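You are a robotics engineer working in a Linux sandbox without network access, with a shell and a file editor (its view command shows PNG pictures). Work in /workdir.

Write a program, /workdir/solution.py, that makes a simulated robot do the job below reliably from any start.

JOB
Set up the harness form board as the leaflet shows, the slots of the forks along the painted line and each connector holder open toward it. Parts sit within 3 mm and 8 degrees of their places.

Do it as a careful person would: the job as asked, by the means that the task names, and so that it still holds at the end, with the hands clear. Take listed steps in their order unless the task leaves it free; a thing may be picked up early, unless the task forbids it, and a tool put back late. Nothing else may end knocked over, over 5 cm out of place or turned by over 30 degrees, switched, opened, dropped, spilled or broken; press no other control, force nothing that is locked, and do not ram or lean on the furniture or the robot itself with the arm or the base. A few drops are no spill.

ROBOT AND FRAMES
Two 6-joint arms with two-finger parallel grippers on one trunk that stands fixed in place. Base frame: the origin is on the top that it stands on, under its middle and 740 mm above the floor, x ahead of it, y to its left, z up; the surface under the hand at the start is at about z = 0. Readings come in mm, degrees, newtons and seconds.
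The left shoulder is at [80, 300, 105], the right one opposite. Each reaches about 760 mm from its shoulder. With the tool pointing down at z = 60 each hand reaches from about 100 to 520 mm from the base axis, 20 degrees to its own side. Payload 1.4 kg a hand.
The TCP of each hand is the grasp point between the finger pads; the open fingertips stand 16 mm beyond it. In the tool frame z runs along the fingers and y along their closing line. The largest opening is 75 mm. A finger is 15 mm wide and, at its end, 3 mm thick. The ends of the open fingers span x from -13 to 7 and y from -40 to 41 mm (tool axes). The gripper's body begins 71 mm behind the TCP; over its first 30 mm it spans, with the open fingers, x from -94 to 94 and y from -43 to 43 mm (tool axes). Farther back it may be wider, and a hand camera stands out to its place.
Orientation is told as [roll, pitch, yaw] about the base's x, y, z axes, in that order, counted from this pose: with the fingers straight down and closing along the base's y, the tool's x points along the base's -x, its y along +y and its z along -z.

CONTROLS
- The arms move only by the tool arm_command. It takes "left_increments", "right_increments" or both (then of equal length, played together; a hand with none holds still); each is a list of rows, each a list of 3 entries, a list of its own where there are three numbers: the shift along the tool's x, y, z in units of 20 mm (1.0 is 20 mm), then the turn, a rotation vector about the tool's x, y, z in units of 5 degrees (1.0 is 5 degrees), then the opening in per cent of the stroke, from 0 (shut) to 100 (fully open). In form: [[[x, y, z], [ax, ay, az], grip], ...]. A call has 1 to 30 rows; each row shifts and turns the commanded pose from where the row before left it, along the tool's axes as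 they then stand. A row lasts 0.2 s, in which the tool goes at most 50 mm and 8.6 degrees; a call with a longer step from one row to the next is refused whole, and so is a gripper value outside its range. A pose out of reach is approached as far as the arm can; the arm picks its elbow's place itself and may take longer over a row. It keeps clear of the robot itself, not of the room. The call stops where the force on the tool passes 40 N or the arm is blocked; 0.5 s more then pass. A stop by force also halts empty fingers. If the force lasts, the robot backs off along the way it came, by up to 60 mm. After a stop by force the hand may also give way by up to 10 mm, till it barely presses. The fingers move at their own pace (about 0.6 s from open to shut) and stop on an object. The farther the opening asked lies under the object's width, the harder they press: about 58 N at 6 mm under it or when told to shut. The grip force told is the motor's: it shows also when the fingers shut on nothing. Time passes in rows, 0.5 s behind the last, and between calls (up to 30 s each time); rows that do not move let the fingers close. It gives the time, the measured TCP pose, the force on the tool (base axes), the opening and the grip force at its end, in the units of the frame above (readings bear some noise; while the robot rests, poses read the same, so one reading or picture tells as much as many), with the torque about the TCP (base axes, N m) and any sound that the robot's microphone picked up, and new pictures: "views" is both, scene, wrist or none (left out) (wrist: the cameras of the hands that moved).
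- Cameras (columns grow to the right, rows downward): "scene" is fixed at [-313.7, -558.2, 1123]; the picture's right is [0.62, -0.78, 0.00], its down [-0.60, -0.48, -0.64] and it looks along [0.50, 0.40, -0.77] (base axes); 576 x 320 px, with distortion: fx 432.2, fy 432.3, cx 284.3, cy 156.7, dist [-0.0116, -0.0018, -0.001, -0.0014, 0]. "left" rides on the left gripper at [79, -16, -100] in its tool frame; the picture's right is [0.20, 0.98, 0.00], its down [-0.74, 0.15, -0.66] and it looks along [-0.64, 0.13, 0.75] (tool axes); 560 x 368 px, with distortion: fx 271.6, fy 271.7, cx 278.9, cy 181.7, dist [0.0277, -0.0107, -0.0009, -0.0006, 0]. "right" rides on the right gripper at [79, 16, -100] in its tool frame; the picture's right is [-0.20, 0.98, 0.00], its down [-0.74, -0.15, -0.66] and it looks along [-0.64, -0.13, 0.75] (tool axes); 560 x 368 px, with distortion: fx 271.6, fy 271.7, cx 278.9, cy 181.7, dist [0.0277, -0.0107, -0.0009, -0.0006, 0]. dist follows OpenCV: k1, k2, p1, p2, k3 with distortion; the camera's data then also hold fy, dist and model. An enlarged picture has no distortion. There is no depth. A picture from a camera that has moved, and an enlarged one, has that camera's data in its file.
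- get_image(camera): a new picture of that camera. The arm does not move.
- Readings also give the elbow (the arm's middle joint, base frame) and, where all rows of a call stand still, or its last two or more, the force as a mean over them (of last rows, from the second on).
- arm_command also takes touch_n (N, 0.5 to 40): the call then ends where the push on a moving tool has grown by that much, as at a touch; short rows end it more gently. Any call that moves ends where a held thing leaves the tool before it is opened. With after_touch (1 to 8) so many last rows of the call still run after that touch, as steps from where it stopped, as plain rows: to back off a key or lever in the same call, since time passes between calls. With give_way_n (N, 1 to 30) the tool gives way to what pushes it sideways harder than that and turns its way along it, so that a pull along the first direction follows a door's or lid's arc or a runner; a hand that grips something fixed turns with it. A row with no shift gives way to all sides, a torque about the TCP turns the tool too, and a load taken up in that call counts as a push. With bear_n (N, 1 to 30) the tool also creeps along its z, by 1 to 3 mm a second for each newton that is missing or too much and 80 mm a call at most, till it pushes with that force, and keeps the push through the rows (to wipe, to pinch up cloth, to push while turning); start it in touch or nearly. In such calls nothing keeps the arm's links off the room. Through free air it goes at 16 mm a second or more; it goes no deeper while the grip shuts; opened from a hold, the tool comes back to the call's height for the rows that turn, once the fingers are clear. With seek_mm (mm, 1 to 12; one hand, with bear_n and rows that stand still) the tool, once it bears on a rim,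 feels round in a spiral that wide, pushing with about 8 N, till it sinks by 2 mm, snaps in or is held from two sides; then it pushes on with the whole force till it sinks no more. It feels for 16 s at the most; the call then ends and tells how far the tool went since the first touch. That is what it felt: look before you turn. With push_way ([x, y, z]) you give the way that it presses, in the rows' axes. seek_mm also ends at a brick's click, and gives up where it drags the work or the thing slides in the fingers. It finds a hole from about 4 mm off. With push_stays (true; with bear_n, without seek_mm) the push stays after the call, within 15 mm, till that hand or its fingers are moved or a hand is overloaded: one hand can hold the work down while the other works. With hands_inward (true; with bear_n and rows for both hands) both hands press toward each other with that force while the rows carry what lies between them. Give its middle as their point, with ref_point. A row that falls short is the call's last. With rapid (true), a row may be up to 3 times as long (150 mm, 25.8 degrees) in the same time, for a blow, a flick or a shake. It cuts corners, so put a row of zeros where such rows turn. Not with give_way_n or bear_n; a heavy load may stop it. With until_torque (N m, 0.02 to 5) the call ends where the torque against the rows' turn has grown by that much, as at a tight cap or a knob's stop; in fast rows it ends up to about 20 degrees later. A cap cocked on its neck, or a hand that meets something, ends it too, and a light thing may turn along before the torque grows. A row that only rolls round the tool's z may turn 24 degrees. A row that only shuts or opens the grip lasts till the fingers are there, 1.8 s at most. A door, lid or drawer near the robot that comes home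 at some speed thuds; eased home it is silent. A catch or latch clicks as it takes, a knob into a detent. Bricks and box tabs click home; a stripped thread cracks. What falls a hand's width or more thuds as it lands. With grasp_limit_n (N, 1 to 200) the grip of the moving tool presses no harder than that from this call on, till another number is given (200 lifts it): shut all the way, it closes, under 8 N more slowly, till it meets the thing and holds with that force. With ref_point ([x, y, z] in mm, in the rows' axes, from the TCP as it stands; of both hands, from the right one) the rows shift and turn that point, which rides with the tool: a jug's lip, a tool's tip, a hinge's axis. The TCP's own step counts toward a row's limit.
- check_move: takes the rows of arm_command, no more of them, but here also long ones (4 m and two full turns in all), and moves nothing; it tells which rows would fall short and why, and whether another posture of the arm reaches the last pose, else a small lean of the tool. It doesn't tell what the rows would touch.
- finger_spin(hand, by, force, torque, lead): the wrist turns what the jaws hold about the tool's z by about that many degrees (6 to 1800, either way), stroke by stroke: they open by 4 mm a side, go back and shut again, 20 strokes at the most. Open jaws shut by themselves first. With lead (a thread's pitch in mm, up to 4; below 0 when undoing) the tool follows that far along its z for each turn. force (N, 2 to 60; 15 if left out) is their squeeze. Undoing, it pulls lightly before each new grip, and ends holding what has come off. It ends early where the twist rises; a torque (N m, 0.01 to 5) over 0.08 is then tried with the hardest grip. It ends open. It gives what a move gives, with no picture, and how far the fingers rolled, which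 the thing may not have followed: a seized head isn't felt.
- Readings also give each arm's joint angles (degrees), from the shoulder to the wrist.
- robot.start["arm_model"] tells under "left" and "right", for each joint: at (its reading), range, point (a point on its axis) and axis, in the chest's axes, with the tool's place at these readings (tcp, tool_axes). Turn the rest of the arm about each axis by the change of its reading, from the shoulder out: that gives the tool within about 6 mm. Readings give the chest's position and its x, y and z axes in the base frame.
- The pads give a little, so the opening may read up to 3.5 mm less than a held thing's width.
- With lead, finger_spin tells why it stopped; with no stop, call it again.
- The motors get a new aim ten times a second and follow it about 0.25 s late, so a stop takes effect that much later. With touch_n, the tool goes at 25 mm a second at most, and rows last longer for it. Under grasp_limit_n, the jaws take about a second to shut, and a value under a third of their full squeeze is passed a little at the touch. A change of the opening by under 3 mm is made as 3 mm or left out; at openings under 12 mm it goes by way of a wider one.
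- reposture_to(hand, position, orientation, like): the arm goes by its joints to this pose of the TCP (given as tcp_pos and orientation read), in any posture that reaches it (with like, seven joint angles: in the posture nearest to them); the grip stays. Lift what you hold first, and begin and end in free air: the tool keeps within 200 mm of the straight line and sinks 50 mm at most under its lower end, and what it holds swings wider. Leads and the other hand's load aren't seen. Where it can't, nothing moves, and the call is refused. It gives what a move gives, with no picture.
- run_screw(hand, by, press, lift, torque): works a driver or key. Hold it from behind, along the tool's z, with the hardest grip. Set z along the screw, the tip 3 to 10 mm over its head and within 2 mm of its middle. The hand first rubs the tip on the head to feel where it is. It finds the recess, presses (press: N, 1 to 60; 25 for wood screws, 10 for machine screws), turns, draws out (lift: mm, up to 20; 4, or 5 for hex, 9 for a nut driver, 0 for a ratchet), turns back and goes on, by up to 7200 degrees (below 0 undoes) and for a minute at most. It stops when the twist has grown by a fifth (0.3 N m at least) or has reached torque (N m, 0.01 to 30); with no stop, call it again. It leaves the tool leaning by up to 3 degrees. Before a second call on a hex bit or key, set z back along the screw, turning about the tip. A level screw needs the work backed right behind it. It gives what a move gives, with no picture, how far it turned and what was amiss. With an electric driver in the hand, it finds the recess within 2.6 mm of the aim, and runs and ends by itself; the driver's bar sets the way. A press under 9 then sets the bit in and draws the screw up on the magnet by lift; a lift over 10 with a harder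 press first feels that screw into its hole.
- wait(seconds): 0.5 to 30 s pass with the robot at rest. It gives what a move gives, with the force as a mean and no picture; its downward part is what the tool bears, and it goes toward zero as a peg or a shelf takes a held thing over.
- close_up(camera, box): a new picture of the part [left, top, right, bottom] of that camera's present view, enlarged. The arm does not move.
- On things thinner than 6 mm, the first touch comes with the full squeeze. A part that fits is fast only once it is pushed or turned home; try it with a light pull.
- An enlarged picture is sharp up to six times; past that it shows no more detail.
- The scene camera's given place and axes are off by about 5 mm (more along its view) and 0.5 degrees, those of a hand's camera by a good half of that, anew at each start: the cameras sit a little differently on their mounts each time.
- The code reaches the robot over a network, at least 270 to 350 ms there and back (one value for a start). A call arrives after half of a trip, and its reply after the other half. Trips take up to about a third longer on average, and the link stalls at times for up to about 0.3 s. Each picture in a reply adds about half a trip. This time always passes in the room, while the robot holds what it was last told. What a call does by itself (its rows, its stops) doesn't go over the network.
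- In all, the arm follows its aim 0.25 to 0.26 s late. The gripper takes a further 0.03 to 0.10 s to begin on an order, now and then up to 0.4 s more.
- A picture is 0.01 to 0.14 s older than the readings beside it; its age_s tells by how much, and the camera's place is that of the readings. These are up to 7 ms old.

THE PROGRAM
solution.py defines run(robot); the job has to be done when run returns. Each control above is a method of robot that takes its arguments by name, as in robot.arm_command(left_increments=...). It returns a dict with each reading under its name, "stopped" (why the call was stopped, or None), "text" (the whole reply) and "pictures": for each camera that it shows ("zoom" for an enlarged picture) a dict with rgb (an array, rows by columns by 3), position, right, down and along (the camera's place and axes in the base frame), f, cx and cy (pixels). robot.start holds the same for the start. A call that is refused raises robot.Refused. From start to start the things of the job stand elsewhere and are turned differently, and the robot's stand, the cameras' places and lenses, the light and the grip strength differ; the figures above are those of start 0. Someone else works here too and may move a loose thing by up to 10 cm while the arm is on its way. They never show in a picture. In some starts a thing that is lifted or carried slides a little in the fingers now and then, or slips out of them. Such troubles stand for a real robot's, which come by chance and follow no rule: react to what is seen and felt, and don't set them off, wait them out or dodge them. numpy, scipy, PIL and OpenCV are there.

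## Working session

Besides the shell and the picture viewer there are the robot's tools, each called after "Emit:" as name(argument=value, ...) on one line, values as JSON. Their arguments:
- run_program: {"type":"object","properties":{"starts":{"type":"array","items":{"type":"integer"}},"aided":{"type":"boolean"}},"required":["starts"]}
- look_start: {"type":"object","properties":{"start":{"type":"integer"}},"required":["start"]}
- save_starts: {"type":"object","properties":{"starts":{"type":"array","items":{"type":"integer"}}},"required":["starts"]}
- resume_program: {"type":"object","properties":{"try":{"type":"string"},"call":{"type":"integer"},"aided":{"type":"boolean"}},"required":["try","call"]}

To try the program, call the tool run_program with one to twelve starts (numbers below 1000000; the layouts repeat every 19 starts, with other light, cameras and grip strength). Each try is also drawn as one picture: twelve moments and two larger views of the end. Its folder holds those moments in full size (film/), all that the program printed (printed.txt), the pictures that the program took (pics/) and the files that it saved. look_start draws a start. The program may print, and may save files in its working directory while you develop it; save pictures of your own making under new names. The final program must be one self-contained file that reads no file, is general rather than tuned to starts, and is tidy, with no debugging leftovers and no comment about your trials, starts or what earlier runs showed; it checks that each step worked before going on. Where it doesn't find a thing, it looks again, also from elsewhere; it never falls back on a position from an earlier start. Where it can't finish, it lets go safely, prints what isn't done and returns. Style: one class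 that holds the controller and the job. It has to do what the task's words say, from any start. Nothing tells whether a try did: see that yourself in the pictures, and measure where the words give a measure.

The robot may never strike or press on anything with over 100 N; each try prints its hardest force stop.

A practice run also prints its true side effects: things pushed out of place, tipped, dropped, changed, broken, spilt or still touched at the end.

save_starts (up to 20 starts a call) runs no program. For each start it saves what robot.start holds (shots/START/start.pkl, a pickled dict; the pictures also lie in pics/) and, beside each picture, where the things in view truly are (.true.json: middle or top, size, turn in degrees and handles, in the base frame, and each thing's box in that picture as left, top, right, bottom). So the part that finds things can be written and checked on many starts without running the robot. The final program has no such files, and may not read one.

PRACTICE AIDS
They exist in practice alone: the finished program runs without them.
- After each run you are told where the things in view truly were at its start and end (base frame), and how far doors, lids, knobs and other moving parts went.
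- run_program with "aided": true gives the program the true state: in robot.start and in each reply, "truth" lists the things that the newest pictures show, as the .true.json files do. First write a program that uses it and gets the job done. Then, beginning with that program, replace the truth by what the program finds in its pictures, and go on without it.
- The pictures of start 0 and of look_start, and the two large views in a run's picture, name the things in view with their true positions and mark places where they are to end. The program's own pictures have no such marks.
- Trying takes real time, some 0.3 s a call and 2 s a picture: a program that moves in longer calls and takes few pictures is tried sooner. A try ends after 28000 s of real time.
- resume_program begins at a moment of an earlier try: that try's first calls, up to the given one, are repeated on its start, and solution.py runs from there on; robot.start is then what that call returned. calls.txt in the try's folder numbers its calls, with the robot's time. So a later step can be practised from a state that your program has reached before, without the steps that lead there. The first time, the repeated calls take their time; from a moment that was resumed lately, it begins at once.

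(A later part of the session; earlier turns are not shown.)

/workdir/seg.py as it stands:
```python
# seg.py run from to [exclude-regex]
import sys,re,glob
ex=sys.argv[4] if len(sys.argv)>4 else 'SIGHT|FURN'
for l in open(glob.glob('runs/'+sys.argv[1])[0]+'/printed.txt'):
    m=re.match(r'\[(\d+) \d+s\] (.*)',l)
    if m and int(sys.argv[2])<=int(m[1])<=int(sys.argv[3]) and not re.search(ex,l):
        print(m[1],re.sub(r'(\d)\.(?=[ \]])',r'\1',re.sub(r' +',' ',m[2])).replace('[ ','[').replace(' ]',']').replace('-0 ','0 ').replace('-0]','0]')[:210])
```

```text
truly, at the start (base frame, mm): routing fork middle [465.0, 246.0, 31.0], turned 39.0 degrees; routing fork middle [490.0, 141.0, 31.0], turned -132.0 degrees; routing fork middle [193.0, -189.0, 31.0], turned 46.0 degrees; routing fork middle [482.0, 29.0, 31.0], turned -101.0 degrees; corner post middle [169.0, 108.0, 11.0], turned 98.0 degrees; corner post middle [471.0, 376.0, 31.0], turned -54.0 degrees; corner post middle [528.0, -183.0, 31.0], turned -74.0 degrees; red connector holder middle [301.0, 449.0, 22.0], turned -109.0 degrees; green connector holder middle [426.0, -417.0, 22.0], turned 32.0 degrees; black connector holder middle [337.0, -218.0, 16.0], turned 104.0 degrees; peg block middle [391.0, -297.0, 11.0], turned -84.0 degrees; peg block middle [335.0, 291.0, 11.0], turned -84.0 degrees; orange fuse middle [403.0, -526.0, 25.0], turned -84.0 degrees; green fuse middle [354.0, -531.0, 25.0], turned -84.0 degrees; yellow fuse middle [304.0, -536.0, 25.0], turned -84.0 degrees; red fuse middle [407.0, -566.0, 25.0], turned -84.0 degrees
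truly, at the end (base frame, mm): routing fork middle [273.0, -11.0, 36.0], turned -86.0 degrees; routing fork middle [335.0, 73.0, 36.0], turned -85.0 degrees; routing fork middle [281.0, -89.0, 36.0], turned 96.0 degrees; routing fork middle [343.0, -5.0, 36.0], turned -83.0 degrees; corner post middle [420.0, -76.0, 36.0], turned -85.0 degrees; corner post middle [266.0, 66.0, 36.0], turned -85.0 degrees; corner post middle [350.0, -83.0, 36.0], turned -86.0 degrees; red connector holder middle [328.0, 150.0, 27.0], turned -84.0 degrees; green connector holder middle [427.0, -154.0, 27.0], turned 96.0 degrees; black connector holder middle [289.0, -167.0, 27.0], turned 96.0 degrees; peg block middle [335.0, 291.0, 11.0], turned -84.0 degrees; peg block middle [391.0, -297.0, 11.0], turned -84.0 degrees; yellow fuse middle [304.0, -536.0, 25.0], turned -84.0 degrees; green fuse middle [354.0, -531.0, 25.0], turned -84.0 degrees; orange fuse middle [403.0, -526.0, 25.0], turned -84.0 degrees; yellow fuse middle [308.0, -576.0, 25.0], turned -84.0 degrees














































































































































































































































































































































































































































































































































































































































































































































































































































































































































































































































































































































































































































































































































































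


































































































































































































































































































































































































































































































































































































































































































































































































































































































































































































































































































































































calls 440 pics 146 sim 696s real 782s (robot 621s)

start 129: the program ran to its end; ended at 701 s after 461 calls; force stops 0; side effects: none; picture: runs/021_start129/film.png
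truly, at the start (base frame, mm): routing fork middle [570.0, 592.0, 31.0], turned -92.0 degrees; routing fork middle [176.0, 548.0, 31.0], turned 4.0 degrees; routing fork middle [192.0, -51.0, 31.0], turned -102.0 degrees; routing fork middle [479.0, 131.0, 31.0], turned -17.0 degrees; corner post middle [505.0, 683.0, 31.0], turned -135.0 degrees; corner post middle [313.0, -91.0, 31.0], turned 36.0 degrees; red connector holder middle [502.0, 294.0, 22.0], turned 73.0 degrees; green connector holder middle [218.0, 77.0, 15.0], turned -123.0 degrees; black connector holder middle [177.0, 234.0, 15.0], turned 74.0 degrees; blue fuse middle [298.0, -299.0, 25.0], turned -95.0 degrees; orange fuse middle [248.0, -295.0, 25.0], turned -95.0 degrees; green fuse middle [255.0, -216.0, 25.0], turned -95.0 degrees; fuse block middle [251.0, -255.0, 10.0], turned -95.0 degrees; fuse box cover middle [344.0, -469.0, 31.0], turned -95.0 degrees; yellow fuse middle [205.0, -211.0, 25.0], turned -95.0 degrees; fuse box leaflet middle [577.0, -488.0, 133.0], turned -95.0 degrees
truly, at the end (base frame, mm): routing fork middle [262.0, 233.0, 36.0], turned -95.0 degrees; routing fork middle [337.0, 305.0, 36.0], turned -95.0 degrees; routing fork middle [268.0, 310.0, 36.0], turned 85.0 degrees; routing fork middle [344.0, 382.0, 36.0], turned 85.0 degrees; corner post middle [331.0, 227.0, 36.0], turned -5.0 degrees; corner post middle [274.0, 388.0, 36.0], turned 177.0 degrees; corner post middle [401.0, 221.0, 36.0], turned 85.0 degrees; red connector holder middle [350.0, 460.0, 27.0], turned -95.0 degrees; green connector holder middle [394.0, 144.0, 27.0], turned 86.0 degrees; black connector holder middle [255.0, 155.0, 27.0], turned 85.0 degrees; orange fuse middle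 [248.0, -295.0, 25.0], turned -95.0 degrees; blue fuse middle [298.0, -299.0, 25.0], turned -95.0 degrees; green fuse middle [251.0, -255.0, 25.0], turned -95.0 degrees; yellow fuse middle [198.0, -291.0, 25.0], turned -95.0 degrees; red fuse middle [301.0, -260.0, 25.0], turned -95.0 degrees; yellow fuse middle [202.0, -251.0, 25.0], turned -95.0 degrees

























































































































































































































































































































































































































































































































































































































































































































































































































































































































































































































































































































































































































































































































































































































































































































































































































































































































































































































































































































































































































































































































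























































































































































































































































































































































































































calls 461 pics 154 sim 700s real 793s (robot 649s)

start 130: the program ran to its end; ended at 712 s after 482 calls; force stops 0; side effects: none; picture: runs/021_start130/film.png
truly, at the start (base frame, mm): routing fork middle [166.0, 426.0, 31.0], turned 62.0 degrees; routing fork middle [389.0, 324.0, 31.0], turned 74.0 degrees; routing fork middle [389.0, -323.0, 31.0], turned 13.0 degrees; routing fork middle [208.0, -125.0, 31.0], turned -66.0 degrees; corner post middle [169.0, 222.0, 11.0], turned 109.0 degrees; corner post middle [456.0, 315.0, 31.0], turned 57.0 degrees; corner post middle [224.0, -70.0, 31.0], turned -16.0 degrees; red connector holder middle [463.0, 368.0, 22.0], turned 112.0 degrees; green connector holder middle [580.0, -226.0, 22.0], turned -31.0 degrees; black connector holder middle [452.0, -98.0, 22.0], turned 103.0 degrees; orange fuse middle [385.0, -420.0, 25.0], turned -85.0 degrees; peg block middle [374.0, -190.0, 11.0], turned -85.0 degrees; peg block middle [320.0, 397.0, 11.0], turned -85.0 degrees; green fuse middle [335.0, -425.0, 25.0], turned -85.0 degrees; red fuse middle [388.0, -460.0, 25.0], turned -85.0 degrees; green fuse middle [339.0, -465.0, 25.0], turned -85.0 degrees
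truly, at the end (base frame, mm): routing fork middle [320.0, 179.0, 36.0], turned -85.0 degrees; routing fork middle [327.0, 102.0, 36.0], turned 95.0 degrees; routing fork middle [258.0, 95.0, 36.0], turned 96.0 degrees; routing fork middle [264.0, 17.0, 36.0], turned -84.0 degrees; corner post middle [250.0, 173.0, 36.0], turned -85.0 degrees; corner post middle [404.0, 30.0, 36.0], turned 5.0 degrees; corner post middle [334.0, 24.0, 36.0], turned 6.0 degrees; red connector holder middle [313.0, 257.0, 27.0], turned -85.0 degrees; green connector holder middle [411.0, -47.0, 27.0], turned 95.0 degrees; black connector holder middle [271.0, -60.0, 27.0], turned 95.0 degrees; yellow fuse middle [285.0, -429.0, 25.0], turned -85.0 degrees; green fuse middle [335.0, -425.0, 25.0], turned -85.0 degrees; yellow fuse middle [289.0, -469.0, 25.0], turned -85.0 degrees; peg block middle [320.0, 397.0, 11.0], turned -85.0 degrees; orange fuse middle [385.0, -420.0, 25.0], turned -85.0 degrees; green fuse middle [339.0, -465.0, 25.0], turned -85.0 degrees





















































































































































































































































































































































































































































































































































































































































































































































































































































































































































































































































































































































































































































































































































































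



























































































































































































































































































































































































































































































































































































































































































































































































































































































































































































































































































































































calls 482 pics 148 sim 712s real 765s (robot 633s)

start 132: the program ran to its end; ended at 643 s after 417 calls; force stops 0; side effects: none; picture: runs/021_start132/film.png
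truly, at the start (base frame, mm): routing fork middle [438.0, 127.0, 31.0], turned -158.0 degrees; routing fork middle [430.0, 246.0, 31.0], turned -118.0 degrees; routing fork middle [76.0, -139.0, 31.0], turned 170.0 degrees; corner post middle [424.0, 418.0, 31.0], turned 5.0 degrees; corner post middle [155.0, 218.0, 31.0], turned -70.0 degrees; corner post middle [459.0, -198.0, 31.0], turned 50.0 degrees; red connector holder middle [364.0, 479.0, 22.0], turned -17.0 degrees; green connector holder middle [252.0, -305.0, 16.0], turned 96.0 degrees; black connector holder middle [421.0, -103.0, 22.0], turned -114.0 degrees; peg block middle [322.0, -208.0, 11.0], turned -87.0 degrees; peg block middle [287.0, 381.0, 11.0], turned -87.0 degrees; orange fuse middle [326.0, -438.0, 25.0], turned -87.0 degrees; green fuse middle [276.0, -441.0, 25.0], turned -87.0 degrees; red fuse middle [328.0, -478.0, 25.0], turned -87.0 degrees; form board leaflet middle [586.0, 151.0, 133.0], turned -92.0 degrees; green fuse middle [278.0, -481.0, 25.0], turned -87.0 degrees
truly, at the end (base frame, mm): routing fork middle [285.0, 85.0, 36.0], turned 93.0 degrees; routing fork middle [280.0, 163.0, 36.0], turned 93.0 degrees; routing fork middle [215.0, 81.0, 36.0], turned -86.0 degrees; routing fork middle [220.0, 3.0, 36.0], turned -87.0 degrees; corner post middle [210.0, 159.0, 36.0], turned 4.0 degrees; corner post middle [290.0, 7.0, 36.0], turned -87.0 degrees; corner post middle [359.0, 11.0, 36.0], turned 90.0 degrees; red connector holder middle [276.0, 241.0, 27.0], turned -87.0 degrees; green connector holder middle [364.0, -67.0, 27.0], turned 94.0 degrees; black connector holder middle [224.0, -75.0, 27.0], turned 93.0 degrees; green fuse middle [276.0, -441.0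, 25.0], turned -87.0 degrees; yellow fuse middle [226.0, -444.0, 25.0], turned -87.0 degrees; orange fuse middle [326.0, -438.0, 25.0], turned -87.0 degrees; peg block middle [322.0, -208.0, 11.0], turned -87.0 degrees; peg block middle [287.0, 381.0, 11.0], turned -87.0 degrees; green fuse middle [278.0, -481.0, 25.0], turned -87.0 degrees








































































































































































































































































































































































































































































































































































































































































































































































































































































































































































































































































































































































































































































































































































































































































































































































































































































































































































































































































































































































































































































































































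








































































































































































































































































































































































































calls 417 pics 138 sim 643s real 718s (robot 594s)

start 117: the program ran to its end; ended at 658 s after 416 calls; force stops 0; side effects: none; picture: runs/021_start117/film.png
truly, at the start (base frame, mm): routing fork middle [380.0, 656.0, 31.0], turned -180.0 degrees; routing fork middle [160.0, 666.0, 31.0], turned 123.0 degrees; routing fork middle [540.0, 60.0, 8.0], turned 171.0 degrees; corner post middle [190.0, 438.0, 31.0], turned -173.0 degrees; corner post middle [471.0, 837.0, 31.0], turned -105.0 degrees; corner post middle [202.0, 232.0, 31.0], turned 66.0 degrees; red connector holder middle [68.0, 629.0, 22.0], turned 141.0 degrees; green connector holder middle [460.0, 323.0, 22.0], turned -83.0 degrees; black connector holder middle [149.0, 253.0, 22.0], turned -176.0 degrees; fuse box cover middle [368.0, -323.0, 31.0], turned -91.0 degrees; blue fuse middle [312.0, -157.0, 25.0], turned -91.0 degrees; fuse box leaflet middle [602.0, -329.0, 133.0], turned -91.0 degrees; fuse box middle [233.0, -320.0, 15.0], turned -91.0 degrees; peg block middle [393.0, 117.0, 11.0], turned -112.0 degrees; orange fuse middle [262.0, -156.0, 25.0], turned -91.0 degrees; red fuse middle [313.0, -117.0, 25.0], turned -91.0 degrees
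truly, at the end (base frame, mm): routing fork middle [317.0, 526.0, 36.0], turned -92.0 degrees; routing fork middle [245.0, 450.0, 36.0], turned 89.0 degrees; routing fork middle [315.0, 448.0, 36.0], turned 89.0 degrees; routing fork middle [243.0, 371.0, 36.0], turned -91.0 degrees; corner post middle [313.0, 370.0, 36.0], turned 177.0 degrees; corner post middle [383.0, 368.0, 36.0], turned 178.0 degrees; corner post middle [247.0, 527.0, 36.0], turned 178.0 degrees; red connector holder middle [319.0, 604.0, 27.0], turned -92.0 degrees; green connector holder middle [382.0, 291.0, 27.0], turned 88.0 degrees; black connector holder middle [242.0, 294.0, 27.0], turned 88.0 degrees; fuse box middle [233.0, -320.0, 15.0], turned -91.0 degrees; fuse box cover middle [368.0, -323.0, 31.0], turned -91.0 degrees; orange fuse middle [262.0, -156.0, 25.0], turned -91.0 degrees; yellow fuse middle [212.0, -155.0, 25.0], turned -91.0 degrees; blue fuse middle [312.0, -157.0, 25.0], turned -91.0 degrees; green fuse middle [263.0, -116.0, 25.0], turned -91.0 degrees











































































































































































































































































































































































































































































































































































































































































































































































































































































































































































































































































































































































































































































































































































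





































































































































































































































































































































































































































































































































































































































































































































































































































































































































































































































































































































































calls 416 pics 137 sim 657s real 703s (robot 584s)
```

```bash
cd /workdir && python rep.py '021*' | cut -c1-1500
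```

```text
021_start117 i*3 | 73:bla in | 98:gre in | 124:red in | 151:red in | 177:yel in | 202:yel in | 230:yel in | 257:blu(7.5s) in | 284:blu in | 311:blu in | 341:blu_ bed | 366:blu_ in i*4 «calls 416 pics 137 sim 657s real 703s (robot 584s)»
021_start122 i*4 | 72:bla in | 99:gre in | 124:red_ bed | 147:red_ in | 176:red in | 203:yel in | 228:yel in | 253:yel in | 280:blu(9.8s) in | 305:blu in | 333:blu in | 358:blu_ bed | 381:blu_ held?blu423 in id?blu428 i*4 «calls 459 pics 153 sim 734s real 805s (robot 652s)»
021_start123 i*3 | 65:bla in | 93:gre chk*3 R103 R105 MISS106 | 106:gre id?gre112 id?gre113 lose-gre113 i*3 | 125:gre_ bed | 148:gre-NONE NUDGE148 i | 152:gre R160 MISS163 | 163:gre chk*3 id?gre172 id?gre173 id?gre174 lose-gre174 i | 180:gre-NONE NUDGE180 chk*2 R187 R188 i | 193:gre R200 MISS203 | 203:gre chk*3 id?gre212 id?gre213 id?gre214 lose-gre214 i*2 chk i | 231:gre-NONE NUDGE231 i | 235:gre R242 MISS245 | 245:gre chk*3 id?gre254 id?gre255 id?gre256 id?gre257 lose-gre257 i*2 | 267:gre-NONE NUDGE267 i*3 | 286:gre_ bed | 309:gre_ in | 335:gre in | 360:red in | 387:yel in | 412:yel in | 441:yel_ held?blu467 in | 472:yel in | 497:blu in | 526:blu in | 552:blu in | 581:blu MISS608 | 608:blu id?blu612 lose-blu612 i*2 | 619:blu_ id?blu628 | 629:blu_ bed | 653:blu_ R659 in | 682:blu-NONE NUDGE682 i | 686:blu-NONE NUDGE686 i | 692:blu in i*3 «calls 745 pics 234 sim 1184s real 1167s (robot 939s)»
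021_start124 i*5 | 75:bla in | 100:gre NOTIN124 NOTIN137 NOTIN150 NOTIN163 NOTIN179 NOTIN193 bed LAY_DOWN202 | 204:gre_ in | 234:gre in | 262:red in | 289:yel in | 315:yel in | 340:yel in | 370:blu in | 395:blu in | 421:blu in | 446:blu_ bed | 471:blu_ held?blu496 in i*5 «calls 530 pics 169 sim 798s real 880s (robot 744s)»
021_start125 i*5 | 69:bla lose-yel85 in | 96:gre in | 126:red in | 151:yel in | 177:yel in | 203:yel_ in | 234:blu in | 264:blu held?blu279 held?blu284 in | 289:blu in | 314:blu in i*3 «calls 362 pics 124 sim 532s real 577s (robot 466s)»
021_start126 i*3 id?yel66 i | 75:bla in | 104:gre_ bed i | 137:gre_ bed | 160:gre_ in | 185:gre in | 213:red in | 240:yel in | 270:yel in | 300:yel in | 327:blu in | 353:blu in | 380:blu in | 411:blu_ | 415:blu-NONE NUDGE415 i | 419:blu-NONE NUDGE419 i | 430:blu_ bed | 454:blu_ held?blu480 in i*4 «calls 511 pics 166 sim 834s real 872s (robot 711s)»
021_start127 id?bla42 i*3 id?yel59 i*6 | 85:bla_ in | 113:gre in | 138:red id?red144 lose-red144 i | 148:red_ in | 173:red in | 200:yel(13.4s) in | 225:yel(9.5s) in | 254:yel_ bed | 277:yel_ in | 306:blu in | 332:blu in | 360:blu in | 387:blu in i*2 «calls 440 pics 146 sim 696s real 782s (robot 621s)»
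021_start129 i*6 | 71:bla_ bed i | 98:bla_ in | 125:bla in | 151:gre_ bed i | 178:gre_ in | 204:gre in | 229:red in | 255:yel in | 280:yel in | 306:yel in | 334:blu in | 359:blu in | 389:blu in | 415:blu held?blu435 in i*3 «calls 461 pics 154 sim 700s real 793s (robot 649s)»
021_start130 i*5 | 75:bla held?bla103 in | 108:bla in | 136:gre in | 163:gre in | 188:red in | 216:yel in | 246:yel in | 271:yel_ chk bed | 295:yel_ in R324 | 326:blu chk R328 chk R330 chk R332 chk R334 chk R336 chk R338 chk R340 chk R342 chk R344 chk R346 chk R348 chk R350 chk R352 chk R354 in | 381:blu in | 407:blu in | 434:blu in i*3 «calls 482 pics 148 sim 712s real 765s (robot 633s)»
021_start132 i*4 | 77:bla NOTIN107 in | 125:gre_ bed | 148:gre_ in | 175:red in | 202:yel(8.0s) in | 229:yel in | 255:yel in | 286:blu in | 314:blu in | 342:blu in | 367:blu in i*3 «calls 417 pics 138 sim 643s real 718s (robot 594s)»
```

```bash
cd /workdir && python seg.py 021_start123 93 165 'SIGHT|FURN|BLOB' | cut -c1-330; grep -a 'REPLY' runs/021_start123/printed.txt | grep -av 'as much as' | cut -c1-420 | head -12
```

```text
93 ID black at [-69.9 -156 27] tilt 1.0 yaw 90.1 | err [0.7 -0.1 0] dtilt 1.0 dyaw 0.6 doubt 0.27 lead 0.25 [0.05 0.98 0.1] dist 193 0.6s
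93 NEXT green 0.4s ('green at [-156.7 -225.2 21.3] tilt 0.0 yaw -56.2 | err [0.7 0.1 -0.7] dtilt 0.0 dyaw 0.4', array([70., -156]))
93 PLAN green 0.5s 56 ['right lean 20 close 180 tip [2 0 28] -> [70 -156 5] up']
94 CHECK right hand would fall short: row 19, 20 (row 19: the arm would meet the robot's body; short by 3.0 mm and 0.0 degrees; no clear posture reaches the last pose from here; it does with the tool turned by [-1
94 PLAN green 0.2s 61 ['right lean 35 close 180 tip [6 0 24] -> [70 -156 5] up']
95 CHECK right hand would fall short: row 20, 21, 22, 27, 28 (row 20: the arm would meet the robot's body; short by 3.0 mm and 0.0 degrees; no clear posture reaches the last pose from here; it does with the tool t
95 PLAN green 0.2s 64 ['right lean 30 close 0 tip [-6 0 23] -> [70 -156 5] up']
96 CHECK right hand would fall short: row 16, 17, 18, 19, 20, 21, 22, 23, 24, 25, 26, 27, 28 (row 16: the arm would meet the robot's body; short by 3.0 mm and 0.0 degrees; no clear posture reaches the last pose fr
96 PLAN green 0.3s 92 ['right lean 10 close 90 tip [0 0 26] -> [0 -156 5] up', 'right lean 0 close 0 tip [0 0 22] -> [70 -156 5] up']
100 ID green at [-157.1 -225.6 21.8] tilt 1.6 yaw -56.4 | err [0.3 -0.3 -0.2] dtilt 1.6 dyaw 0.2 doubt 0.18 lead 0.25 [0 0.99 0.4] dist 195 0.6s
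100 PLAN green 0.3s 93 ['right lean 10 close 90 tip [0 0 26] -> [0 -156 5] up', 'right lean 0 close 0 tip [0 0 22] -> [70 -156 5] up']
102 glide True miss [0.5 -0.8 2.7] [0 0.1 -0.5] F [2 1.9 2] op 50.2 
103 REPLY ["right hand out of reach, approached as far as the arm can: row 1 (row 1: the arm would meet the robot's body; short by 7.0 mm and 0.0 degrees)"]
103 glide False miss [0.4 -0.9 14.7] [0 0.1 -0.5] F [2.3 1.7 1] op 50.2 
104 FINGERS 52.0 -> 50.2 0.0 F [2.8 1 1.7]
105 REPLY ["right hand out of reach, approached as far as the arm can: row 1 (row 1: the arm would meet the robot's body; short by 4.0 mm and 0.0 degrees)"]
105 glide False miss [0.4 -0.9 2.7] [0 0.1 -0.5] F [1.4 1.6 0.9] op 50.2 
106 TAKE None []
106 NEXT green 0.6s ('green at [-157 -225.6 21.3] tilt 0.0 yaw -56.4 | err [0.4 -0.2 -0.7] dtilt 0.0 dyaw 0.2', array([70., -156]))
106 PLAN green 0.4s 123 ['left lean -50 close -90 tip [0 -1 26] -> [-70 -78 5] up', 'right lean 0 close 0 tip [0 0 22] -> [70 -156 5] up']
112 ID green at [-391.5 -221.5 14.8] tilt 88.8 yaw 31.3 up [1 -0.03 0.02] | err [-234.1 3.8 -7.2] dtilt 88.8 dyaw 87.8 doubt 2.20 lead -1.40 [0.3 0.33 0.76] dist 350 5.5s
113 ID green at [-185.7 -260.2 19.8] tilt 74.7 yaw 34.0 up [-0.96 -0.11 0.26] | err [-28.3 -34.8 -2.2] dtilt 74.7 dyaw 90.6 doubt 1.15 lead -0.35 [0.01 0.41 0.98] dist 176 2.2s
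113 LOSE green [-157 -226 21]
113 INSPECT [-352 -136 21] 0
118 INSPECT [-357 -229 21] 0
121 INSPECT [-157 -226 21] 0
125 ID green at [-156.8 -225.5 21.9] tilt 0.6 yaw -56.7 | err [0.6 -0.1 -0.1] dtilt 0.6 dyaw -0.1 doubt 0.19 lead 0.25 [0 1 0.46] dist 241 0.4s
125 NEXT green 0.8s ('blue at [170.9 -131.7 7.9] tilt 90.0 yaw -165.6 up [1 0 0] | err [-0.3 0.1 -0.1] dtilt -0.0', array([-70., 156]))
125 PLAN blue 0.8s 133 ['right lean -105 close 180 tip [-1 0 28] -> [-67 12 28] bed', 'left lean 45 close 0 tip [-1 0 41] -> [-70 156 5] up']
129 ID blue at [170.7 -131.8 7.2] tilt 90.5 yaw 75.7 up [1 0.02 -0.01] | err [-0.5 0 -0.8] dtilt 0.5 doubt 0.43 lead 0.25 [0.01 0.79 0.46] dist 188 0.3s
129 PLAN blue 0.4s 130 ['right lean -105 close 180 tip [-1 0 28] -> [-11 -68 28] bed', 'left lean 45 close 0 tip [-1 0 41] -> [-70 156 5] up']
131 glide True miss [1.9 0.2 1.3] [0 -0.3 0] F [-1 0.5 2.4] op 46.1 
132 glide True miss [0.1 -0.1 -0.3] [0 -0.3 0.1] F [1.9 0.7 0.9] op 46.1 
133 glide True miss [-0.6 0.6 -0.4] [0.1 0.2 0.3] F [-4.3 -1.8 0.7] op 46.1 
134 glide True miss [-0.3 -0.2 -0.2] [0.1 0.3 0.2] F [0.8 0.4 1] op 46.1 
135 FINGERS 0 -> 25.3 56.5 F [3.7 1.3 5]
136 glide True miss [1.4 -0.5 -4.4] [-0.1 0.1 -0.2] F [2.9 0.6 -2.3] op 25.0 
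136 TAKE None ['right']
140 HELD blue change [0.3 -0.2 -0.2 0.2 -0.2 0] doubt 0.27 lead 0.25 [0 0.95 0.5] 0.1s blue at [-0.8 -40.3 59.3] tilt 90.0 yaw 160.5 up [1 0 0] | err [-0.5 -0.7 0.3] dtilt -0.0
141 glide True miss [0.4 -0.1 2.6] [-0.1 -0.2 -0.2] F [-0.9 1 3] op 25.0 
142 glide True miss [-0.4 0 0.1] [-0.1 0.1 0.4] F [0.7 0 2.3] op 25.3 
143 PRESS (3,) {'rows': 6} -> 28.4 moved [0.13 0.28 -4.68] [0.1 0 0.1] F [2.5 2.7 6.6]
143 LOWER True ['right']
144 FINGERS 46.0 -> 46.1 0.1 F [-0.1 -1.2 0.6]
145 glide True miss [-0.4 0.9 -4.2] [0 -0.1 0.1] F [-0.6 -0.1 -2.8] op 46.1 
146 RELEASE None []
148 ID blue at [0 -39.7 28.4] tilt 89.6 yaw -145.4 up [1 0 0.01] | err [0.4 -0.1 0.4] dtilt -0.4 doubt 0.34 lead 0.25 [0 0.85 0.43] dist 186 0.3s
148 NEXT green 0.5s None
148 NUDGE ('green',) {'by_dragging': False}
148 INSPECT [-156 -225 21] 0
152 ID green at [-156.5 -225.2 21.6] tilt 0.2 yaw -56.7 | err [0.9 0.1 -0.4] dtilt 0.2 dyaw -0.1 doubt 0.24 lead 0.25 [0 0.95 0.47] dist 235 0.3s
152 NEXT green 0.2s ('green at [-156 -225.3 21.3] tilt 0.0 yaw -56.7 | err [1.4 0 -0.7] dtilt 0.0 dyaw -0.1', array([70., -156]))
152 PLAN green 0.1s 57 ['right lean 20 close 180 tip [2 0 28] -> [70 -156 5] up']
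156 ID green at [-156.7 -225.5 23.4] tilt 1.4 yaw -56.4 | err [0.7 -0.2 1.4] dtilt 1.4 dyaw 0.1 doubt 0.26 lead 0.25 [0 0.98 0.5] dist 195 0.8s
156 PLAN green 0.4s 55 ['right lean 20 close 180 tip [2 0 28] -> [70 -156 5] up']
158 glide True miss [0.1 -1.7 0.8] [-0.2 -0.1 0.4] F [-0.2 0.5 1.6] op 39.0 
159 glide True miss [0.4 0.5 1.6] [0.1 -0.2 0.2] F [-0.1 1.8 4] op 39.0 
160 REPLY ["right hand out of reach, approached as far as the arm can: row 1 (row 1: the arm would meet the robot's body; short by 7.0 mm and 0.0 degrees)"]
160 glide False miss [0.5 0.5 6.6] [0.1 -0.2 0.3] F [-1.2 0.5 3.6] op 39.0 
161 FINGERS 39.0 -> 39.0 0.1 F [0.5 0.9 4.5]
162 glide True miss [0.5 0.5 -1.6] [0 -0.2 0.1] F [0 0.3 -0.7] op 39.0 
163 TAKE None []
163 NEXT green 0.5s ('green at [-156.8 -225.2 21.3] tilt 0.0 yaw -56.4 | err [0.6 0.2 -0.7] dtilt 0.0 dyaw 0.1', array([70., -156]))
163 PLAN green 0.5s 61 ['right lean 35 close 180 tip [6 0 24] -> [70 -156 5] up']
164 CHECK right hand would fall short: row 20 (row 20: the arm would meet the robot's body; short by 4.0 mm and 0.0 degrees; no clear posture reaches the last pose from here; it does with the tool turned by [-11.0,
164 PLAN green 0.2s 66 ['right lean 30 close 0 tip [-6 0 23] -> [70 -156 5] up']
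165 CHECK right hand would fall short: row 22, 23, 24, 25, 26, 27, 28, 29, 30 (row 22: the arm would meet the robot's body; short by 8.0 mm and 0.0 degrees; no clear posture reaches the last pose from here; it does
165 PLAN green 0.3s 97 ['right lean 10 close 90 tip [0 0 26] -> [-70 -78 5] up', 'right lean 0 close 0 tip [0 0 22] -> [70 -156 5] up']
[103 167s] REPLY ["right hand out of reach, approached as far as the arm can: row 1 (row 1: the arm would meet the robot's body; short by 7.0 mm and 0.0 degrees)"]
[105 170s] REPLY ["right hand out of reach, approached as far as the arm can: row 1 (row 1: the arm would meet the robot's body; short by 4.0 mm and 0.0 degrees)"]
[160 265s] REPLY ["right hand out of reach, approached as far as the arm can: row 1 (row 1: the arm would meet the robot's body; short by 7.0 mm and 0.0 degrees)"]
[187 315s] REPLY ["right hand out of reach, approached as far as the arm can: row 9 (row 9: the arm would meet the robot's body; short by 2.0 mm and 0.0 degrees)"]
[188 316s] REPLY ["right hand out of reach, approached as far as the arm can: row 1 (row 1: the arm would meet the robot's body; short by 5.0 mm and 0.0 degrees)"]
[200 337s] REPLY ["right hand out of reach, approached as far as the arm can: row 2 (row 2: the arm would meet the robot's body; short by 5.0 mm and 0.0 degrees)"]
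[242 420s] REPLY ["right hand out of reach, approached as far as the arm can: row 2 (row 2: the arm would meet the robot's body; short by 4.0 mm and 0.0 degrees)"]
[659 1072s] REPLY ['left hand out of reach, approached as far as the arm can: row 4 (row 4: joint 4 at its end (1 is at the shoulder); short by 7.0 mm and 2.0 degrees)']
```

```bash
cd /workdir && grep -a 'CHECK' runs/021_start123/printed.txt | cut -c1-420 | head -4; python seg.py 021_start123 267 312 'SIGHT|FURN|BLOB|glide' | cut -c1-250; python seg.py 021_start130 316 360 'SIGHT|FURN|BLOB' | cut -c1-330 | head -24;  grep -a 'CHECK' runs/021_start130/printed.txt | cut -c1-420 | sed -n 1,2p
```

```text
[94 154s] CHECK right hand would fall short: row 19, 20 (row 19: the arm would meet the robot's body; short by 3.0 mm and 0.0 degrees; no clear posture reaches the last pose from here; it does with the tool turned by [-12.0, 25.0, -11.0] degrees about the base axes)
[95 154s] CHECK right hand would fall short: row 20, 21, 22, 27, 28 (row 20: the arm would meet the robot's body; short by 3.0 mm and 0.0 degrees; no clear posture reaches the last pose from here; it does with the tool turned by [-11.0, 22.0, -18.0] degrees about the base axes)
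[96 154s] CHECK right hand would fall short: row 16, 17, 18, 19, 20, 21, 22, 23, 24, 25, 26, 27, 28 (row 16: the arm would meet the robot's body; short by 3.0 mm and 0.0 degrees; no clear posture reaches the last pose from here; it does with the tool turned by [-5.0, 12.0, 8.0] degrees about the base axes)
[164 270s] CHECK right hand would fall short: row 20 (row 20: the arm would meet the robot's body; short by 4.0 mm and 0.0 degrees; no clear posture reaches the last pose from here; it does with the tool turned by [-11.0, 22.0, -18.0] degrees about the base axes)
267 ID green at [-157 -225.4 22] tilt 1.2 yaw -56.7 | err [0.4 -0.1 0] dtilt 1.2 dyaw -0.2 doubt 0.20 lead 0.25 [0 0.97 0.41] dist 234 0.5s
267 NEXT green 1.4s None
267 NUDGE ('green',) {'by_dragging': True}
274 INSPECT [-137 -231 21] 0
278 ID green at [-138.7 -227.8 15.5] tilt 88.7 yaw 68.4 up [0 1 0.02] | err [0.4 -0.2 0.5] dtilt -1.3 doubt 0.10 lead 0.00 [0 0.99 0.23] dist 235 0.4s
278 INSPECT [-138 -228 15] 1
282 ID green at [-138.7 -226.9 16.3] tilt 89.3 yaw -111.1 up [0.01 -1 0.01] | err [0.4 0.7 1.3] dtilt -0.7 doubt 0.07 lead 0.13 [0 1 0.14] dist 233 0.3s
282 INSPECT [-138 -228 15] 2
286 ID green at [-138.1 -227.7 15] tilt 91.2 yaw -110.6 up [0.02 -1 -0.02] | err [1 0 0] dtilt 1.2 doubt 0.16 lead 0.25 [0 0.92 0.18] dist 218 0.6s
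286 NEXT green 0.6s ('green at [-138.1 -227.5 14.8] tilt 90.0 yaw -110.7 up [0 -1 0] | err [1 0.1 -0.2] dtilt 0.0', array([70., -156]))
286 PLAN green 0.6s 168 ['right lean -90 close 90 tip [0 5 27] -> [-35 32 35] bed', 'right lean -45 close 90 tip [0 4 23] -> [0 -156 5] up', 'right lean 0 close 0 tip [0 0 22] -> [70 -156 5] up']
290 ID green at [-138.5 -227.5 16] tilt 89.4 yaw -111.6 up [0 -1 0.01] | err [0.6 0.1 1] dtilt -0.6 doubt 0.24 lead 0.25 [0 0.94 0.43] dist 185 0.3s
290 PLAN green 0.4s 168 ['right lean -90 close 90 tip [0 5 27] -> [52 -99 35] bed', 'right lean -50 close 90 tip [0 4 24] -> [0 -156 5] up', 'right lean 0 close 0 tip [0 0 22] -> [70 -156 5] up']
296 FINGERS 0 -> 31.4 57.1 F [2.4 -1.4 0.3]
297 TAKE None ['right']
301 HELD green change [-0.1 -1.3 0.1 0.6 0 0.1] doubt 0.25 lead 0.25 [0 0.95 0.44] 0.2s green at [52.3 -116.9 68.6] tilt 89.5 yaw -171.7 up [0 -1 0.01] | err [0.1 0.1 0.6] dtilt -0.5
304 PRESS (3,) {'rows': 6} -> 34.7 moved [-0.67 -0.09 -5.27] [0 0 0] F [1.7 -0.1 8.2]
304 LOWER True ['right']
305 FINGERS 52.0 -> 52.2 0.1 F [0.4 0.2 0]
307 RELEASE None []
309 ID green at [55.7 -120.1 36.1] tilt 89.4 yaw -171.4 up [0 -1 0.01] | err [0.1 0.6 1.1] dtilt -0.6 doubt 0.13 lead 0.25 [0 0.95 0.18] dist 182 0.3s
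309 NEXT green 0.3s ('green at [55.7 -120.7 34.8] tilt 90.0 yaw -171.4 up [0 -1 0] | err [0 0 -0.2] dtilt 0.0', array([70., -156]))
309 PLAN green 0.3s 110 ['right lean -55 close 90 tip [0 4 24] -> [-70 -78 5] up', 'right lean 0 close 180 tip [0 0 22] -> [70 -156 5] up']
316 glide True miss [-0.1 -1.2 -0.2] [-0.1 0 -0.3] F [1.2 2.9 1.4] op 19.2 
317 glide True miss [0.9 0.1 0.4] [-0.1 -0.3 0] F [1.2 -1.2 0.7] op 19.2 
318 glide True miss [0.4 0.4 0.3] [-0.2 -0.4 0.1] F [1.9 -2 1.8] op 19.2 
319 PRESS (7,) {'rows': 10} -> 2.7 moved [1.2 -2.27 -20.3] [-0.8 -0.9 -0.2] F [-3.5 2.2 9.1]
321 HELD yellow change [2 2.3 0.2 1.8 -1.5 -0.4] doubt 0.38 lead 0.25 [0 0.87 0.48] 0.1s yellow at [-69.3 77.2 33.4] tilt 0.7 yaw 89.4 | err [0 0.2 -2.6] dtilt -1.3 dyaw -0.3
321 INSERT True ['left']
322 FINGERS 40.8 -> 40.2 0.0 F [0.9 0.5 2.6]
323 glide True miss [-0.8 0.8 -3] [0.5 0.3 0.3] F [0.3 -0.8 -4.1] op 40.2 
324 REPLY ["left hand out of reach, approached as far as the arm can: row 3 (row 3: the arm would meet the robot's body; short by 10.0 mm and 0.0 degrees)"]
324 RELEASE None []
326 ID yellow at [-69.8 78.2 35.1] tilt 3.1 yaw 89.3 | err [0.4 0.1 -0.9] dtilt 3.1 dyaw -0.5 doubt 0.24 lead 0.25 [0 0.93 0.42] dist 148 0.5s
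326 NEXT blue 2.9s ('blue at [22.8 -427.1 30.2] tilt 0.0 yaw 8.8 | err [0.1 1.4 -0.8] dtilt 0.0 dyaw 1.1', array([-70., 0]))
326 PLAN blue 0.2s 35 ['right lean -10 close 0 tip [2 0 31] -> [-70 0 5] up']
327 CHECK left hand would fall short: row 2, 3, 4, 5, 6, 7, 8, 9, 10, 11, 12, 13, 14, 15, 16, 17, 18, 19, 20, 21, 22, 23, 24, 25, 26, 27, 28, 29, 30 (row 2: the arm would meet the robot's body; short by 10.0 mm and
328 REPLY ["left hand out of reach, approached as far as the arm can: row 3 (row 3: the arm would meet the robot's body; short by 8.0 mm and 0.0 degrees)"]
329 CHECK left hand would fall short: row 1, 2, 3, 4, 5, 6, 7, 8, 9, 10, 11, 12, 13, 14, 15, 16, 17, 18, 19, 20, 21, 22, 23, 24, 25, 26, 27, 28, 29, 30 (row 1: the arm would meet the robot's body; short by 9.0 mm a
330 REPLY ["left hand out of reach, approached as far as the arm can: row 2 (row 2: the arm would meet the robot's body; short by 7.0 mm and 0.0 degrees)"]
331 CHECK left hand would fall short: row 1, 2, 3, 4, 5, 6, 7, 8, 9, 10, 11, 12, 13, 14, 15, 16, 17, 18, 19, 20, 21, 22, 23, 24, 25, 26, 27, 28, 29, 30 (row 1: the arm would meet the robot's body; short by 9.0 mm a
332 REPLY ["left hand out of reach, approached as far as the arm can: row 2 (row 2: the arm would meet the robot's body; short by 4.0 mm and 0.0 degrees)"]
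333 CHECK left hand would fall short: row 1, 2, 3, 4, 5, 6, 7, 8, 9, 10, 11, 12, 13, 14, 15, 16, 17, 18, 19, 20, 21, 22, 23, 24, 25, 26, 27, 28, 29, 30 (row 1: the arm would meet the robot's body; short by 9.0 mm a
334 REPLY ["left hand out of reach, approached as far as the arm can: row 2 (row 2: the arm would meet the robot's body; short by 7.0 mm and 0.0 degrees)"]
334 PLAN blue 0.3s 39 ['right lean -25 close 0 tip [5 0 32] -> [-70 0 5] up']
335 CHECK left hand would fall short: row 1, 2, 3, 4, 5, 6, 7, 8, 9, 10, 11, 12, 13, 14, 15, 16, 17, 18, 19, 20, 21, 22, 23, 24, 25, 26, 27, 28, 29, 30 (row 1: the arm would meet the robot's body; short by 9.0 mm a
336 REPLY ["left hand out of reach, approached as far as the arm can: row 1 (row 1: the arm would meet the robot's body; short by 3.0 mm and 0.0 degrees)"]
[272 428s] CHECK left hand would fall short: row 16, 17, 18, 19, 20, 21, 22, 23, 24, 25, 26, 27, 28 (row 16: the arm would meet the robot's body; short by 8.0 mm and 0.0 degrees; no clear posture reaches the last pose from here)
[327 510s] CHECK left hand would fall short: row 2, 3, 4, 5, 6, 7, 8, 9, 10, 11, 12, 13, 14, 15, 16, 17, 18, 19, 20, 21, 22, 23, 24, 25, 26, 27, 28, 29, 30 (row 2: the arm would meet the robot's body; short by 10.0 mm and 2.0 degrees; another posture of the arm reaches the last pose)
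```

```bash
cd /workdir && python seg.py 021_start124 100 140 'SIGHT|FURN|BLOB' | cut -c1-250; python seg.py 021_start124 190 236 'SIGHT|FURN|BLOB|glide' | cut -c1-250
```

```text
100 ID black at [-69.2 -155.5 26.4] tilt 1.9 yaw 90.7 | err [1.4 -0.8 -0.6] dtilt 1.9 dyaw 0.7 doubt 0.37 lead 0.25 [0.03 0.88 0.29] dist 192 1.0s
100 NEXT green 0.5s ('green at [145.9 -374.7 21.3] tilt 0.0 yaw -174.7 | err [2.3 -0.4 -0.7] dtilt 0.0 dyaw -1.7', array([70., -156]))
100 PLAN green 0.4s 37 ['left lean -15 close 180 tip [-3 0 22] -> [70 -156 5] up']
104 ID green at [147.9 -374.9 24.9] tilt 1.7 yaw -173.4 | err [4.3 -0.6 2.9] dtilt 1.7 dyaw -0.4 doubt 0.31 lead 0.25 [0 0.98 0.45] dist 187 0.5s
104 PLAN green 0.2s 38 ['left lean -20 close 180 tip [-4 0 23] -> [70 -156 5] up']
106 glide True miss [-0.2 -0.3 -0.3] [0 0.2 0.2] F [7.7 -7.1 1.4] op 50.1 
107 glide True miss [-0.4 0 0.5] [0.1 0.1 0.2] F [6.9 -6.9 1.7] op 50.1 
108 glide True miss [-0.2 0.4 -0.3] [0.1 0 -0.1] F [7.5 -7.1 1.9] op 50.1 
109 glide True miss [0.8 -0.1 2.2] [-0.1 -0.2 0] F [-5.4 6 -2.1] op 50.1 
110 FINGERS 0 -> 29.4 59.9 F [7.1 -7.2 1]
111 glide True miss [2.3 -0.7 2.1] [-0.5 -0.6 0.1] F [-9.3 8.7 -3.7] op 29.4 
111 TAKE None ['left']
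115 HELD green change [1.3 0.1 -0.3 0.1 -0.6 0.1] doubt 0.61 lead 0.19 [0.01 0.59 0.34] 2.4s green at [69.3 -153.3 58.5] tilt 0.9 yaw 89.9 | err [2.2 -4.9 -2.5] dtilt -1.1 dyaw -0.1
116 glide True miss [0.4 0.6 -2.3] [0.3 0 -0.1] F [3.2 -1 1.1] op 29.2 
117 glide True miss [-0.8 0.1 -0.5] [0.1 -0.1 -0.1] F [4.1 -0.3 0.5] op 29.2 
118 glide True miss [0.3 -0.1 0.4] [-0.1 -0.2 -0.1] F [-3.3 0.1 -1.9] op 29.2 
119 PRESS (7,) {'rows': 10} -> 16.0 moved [0.72 -0.51 -6.9] [-0.2 0 0.3] F [2.4 0 10.4]
120 PRESS (6, 6) {} -> 16.0 moved [-0.23 -0.67 -0.01] [-0.2 -0.1 -5] F [-0.7 -0.1 9.2]
121 PRESS (6, -12) {} -> 15.9 moved [1.29 -0.76 -0.06] [-0.4 0 10.4] F [1.4 0.7 8.5]
122 PRESS (6, 6) {} -> 15.9 moved [0.09 1.1 -0.07] [0.3 -0.3 -4.8] F [-3.9 -0.1 9]
124 HELD green change [0.1 0 0.1 0.1 0 0] doubt 0.76 lead 0.04 [0.01 0.43 0.37] 1.0s green at [72.2 -156.4 37.5] tilt 0.9 yaw 90.8 | err [1.3 -3.8 -4.5] dtilt -0.1 dyaw -0.2
124 INSERT False ['left']
125 glide True miss [-1.3 -0.1 -3.2] [0 0.6 -0.3] F [-3.8 1.3 -2.6] op 29.2 
129 HELD green change [0.1 0.1 0.1 0.1 0 0.1] doubt 0.59 lead 0.21 [0.01 0.59 0.32] 1.1s green at [69.9 -156 55.8] tilt 0.2 yaw 89.8 | err [0.8 -5.5 -3.2] dtilt -0.8 dyaw -0.2
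130 glide True miss [-0.2 0.7 2.2] [0.1 0.3 -0.1] F [-0.5 -0.5 1.5] op 29.2 
131 glide True miss [-0.1 0.3 -0.4] [0 -0.1 -0.1] F [0.1 -0.2 1.6] op 29.2 
132 PRESS (7,) {'rows': 10} -> 15.8 moved [0.31 -0.4 -6.32] [-0.1 -0.1 0] F [-1.3 -0.2 10.1]
133 PRESS (6, 6) {} -> 16.0 moved [0.16 0.58 0.18] [-0.1 -0.1 -4.9] F [-3.9 -0.1 9.2]
134 PRESS (6, -12) {} -> 16.2 moved [0.57 -1.73 0.23] [-0.1 -0.4 10.8] F [3.2 0.7 9.1]
135 PRESS (6, 6) {} -> 15.9 moved [0.16 0.27 -0.31] [-0.1 -0.1 -5.1] F [-3.5 0.5 8.5]
137 HELD green change [0.1 0 0.1 0.1 -0.2 0] doubt 0.72 lead 0.08 [0.01 0.47 0.36] 2.1s green at [71.3 -156.3 37.5] tilt 0.8 yaw 90.7 | err [1.3 -4.8 -4.5] dtilt -0.2 dyaw -0.3
137 INSERT False ['left']
138 glide True miss [0 1.6 -3.8] [0.3 0.5 -0.3] F [-4.7 1.2 -2.3] op 29.2 
190 PRESS (6, -12) {} -> 16.3 moved [1.45 0.04 0.22] [-0.1 0.1 10.6] F [3.2 -0.2 7]
191 PRESS (6, 6) {} -> 16.0 moved [-0.09 0.03 -0.37] [0.1 -0.3 -4.8] F [2 -1 11.5]
193 HELD green change [0.1 -0.1 0 -0.1 -0.1 0] doubt 0.67 lead 0.13 [0.01 0.5 0.32] 1.3s green at [71.3 -154 37.5] tilt 0.5 yaw 90.5 | err [2.2 -4.5 -4.5] dtilt -0.5 dyaw 0.5
193 INSERT False ['left']
199 PRESS (3,) {'rows': 6} -> 20.1 moved [0.34 -0.21 -6.61] [0 0 0] F [0.6 0 1.1]
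199 LOWER True ['left']
200 FINGERS 50.0 -> 50.1 0.0 F [-0.1 0 1.8]
202 RELEASE None []
202 LAY_DOWN None []
204 ID green at [56.9 -149.4 36.8] tilt 88.8 yaw 118.0 up [1 0 0.02] | err [0.8 0.2 0.8] dtilt -1.2 doubt 0.16 lead 0.25 [0 0.92 0.15] dist 190 0.3s
204 NEXT green 0.2s ('green at [57 -149.9 35.8] tilt 90.0 yaw -152.1 up [1 0 0] | err [0.9 -0.3 -0.2] dtilt 0.0', array([70., -156]))
204 PLAN green 0.2s 106 ['right lean 40 close 0 tip [-3 0 29] -> [0 -156 5] up', 'left lean 0 close 180 tip [0 0 22] -> [70 -156 5] up']
210 ID green at [57.2 -151.2 36.3] tilt 90.0 yaw 59.6 up [1 0 0] | err [1.1 -1.6 0.3] dtilt -0.0 doubt 0.19 lead 0.25 [0 0.95 0.36] dist 187 0.4s
210 PLAN green 0.2s 106 ['right lean 40 close 0 tip [-3 0 29] -> [0 -156 5] up', 'left lean 0 close 180 tip [0 0 22] -> [70 -156 5] up']
216 FINGERS 0 -> 29.2 59.9 F [-0.6 -2.6 0]
217 TAKE None ['right']
222 HELD green change [-0.5 0 -0.1 -0.1 0.2 0] doubt 0.14 lead 0.25 [0 0.96 0.24] 0.4s green at [-4.5 -156.4 56.8] tilt 0.8 yaw -179.9 | err [1 -0.1 0.8] dtilt -0.2 dyaw 0.1
227 PRESS (7,) {'rows': 10} -> 5.1 moved [1.1 -0.69 -14.44] [0.3 -1.6 -0.1] F [-3.8 -7 7]
229 HELD green change [-0.2 -0.1 -0.1 -0.1 0.3 0] doubt 0.13 lead 0.25 [0 0.97 0.23] 0.2s green at [0 -156 27.9] tilt 2.1 yaw 180.0 | err [1.5 -0.4 0.9] dtilt 0.1 dyaw -0.0
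229 INSERT True ['right']
230 FINGERS 50.0 -> 50.1 0.0 F [-0.5 3 0.1]
232 RELEASE None []
234 ID green at [0.1 -155.9 27.4] tilt 1.7 yaw 179.9 | err [1.6 -0.3 0.4] dtilt 1.7 dyaw -0.1 doubt 0.15 lead 0.25 [0 0.95 0.24] dist 200 0.5s
234 NEXT green 0.3s ('green at [0 -156 26.5] tilt 0.0 yaw 180.0 | err [1.5 -0.4 -0.5] dtilt 0.0 dyaw 0.0', array([70., -156]))
234 PLAN green 0.2s 37 ['left lean 0 close 180 tip [0 0 22] -> [70 -156 5] up']
```

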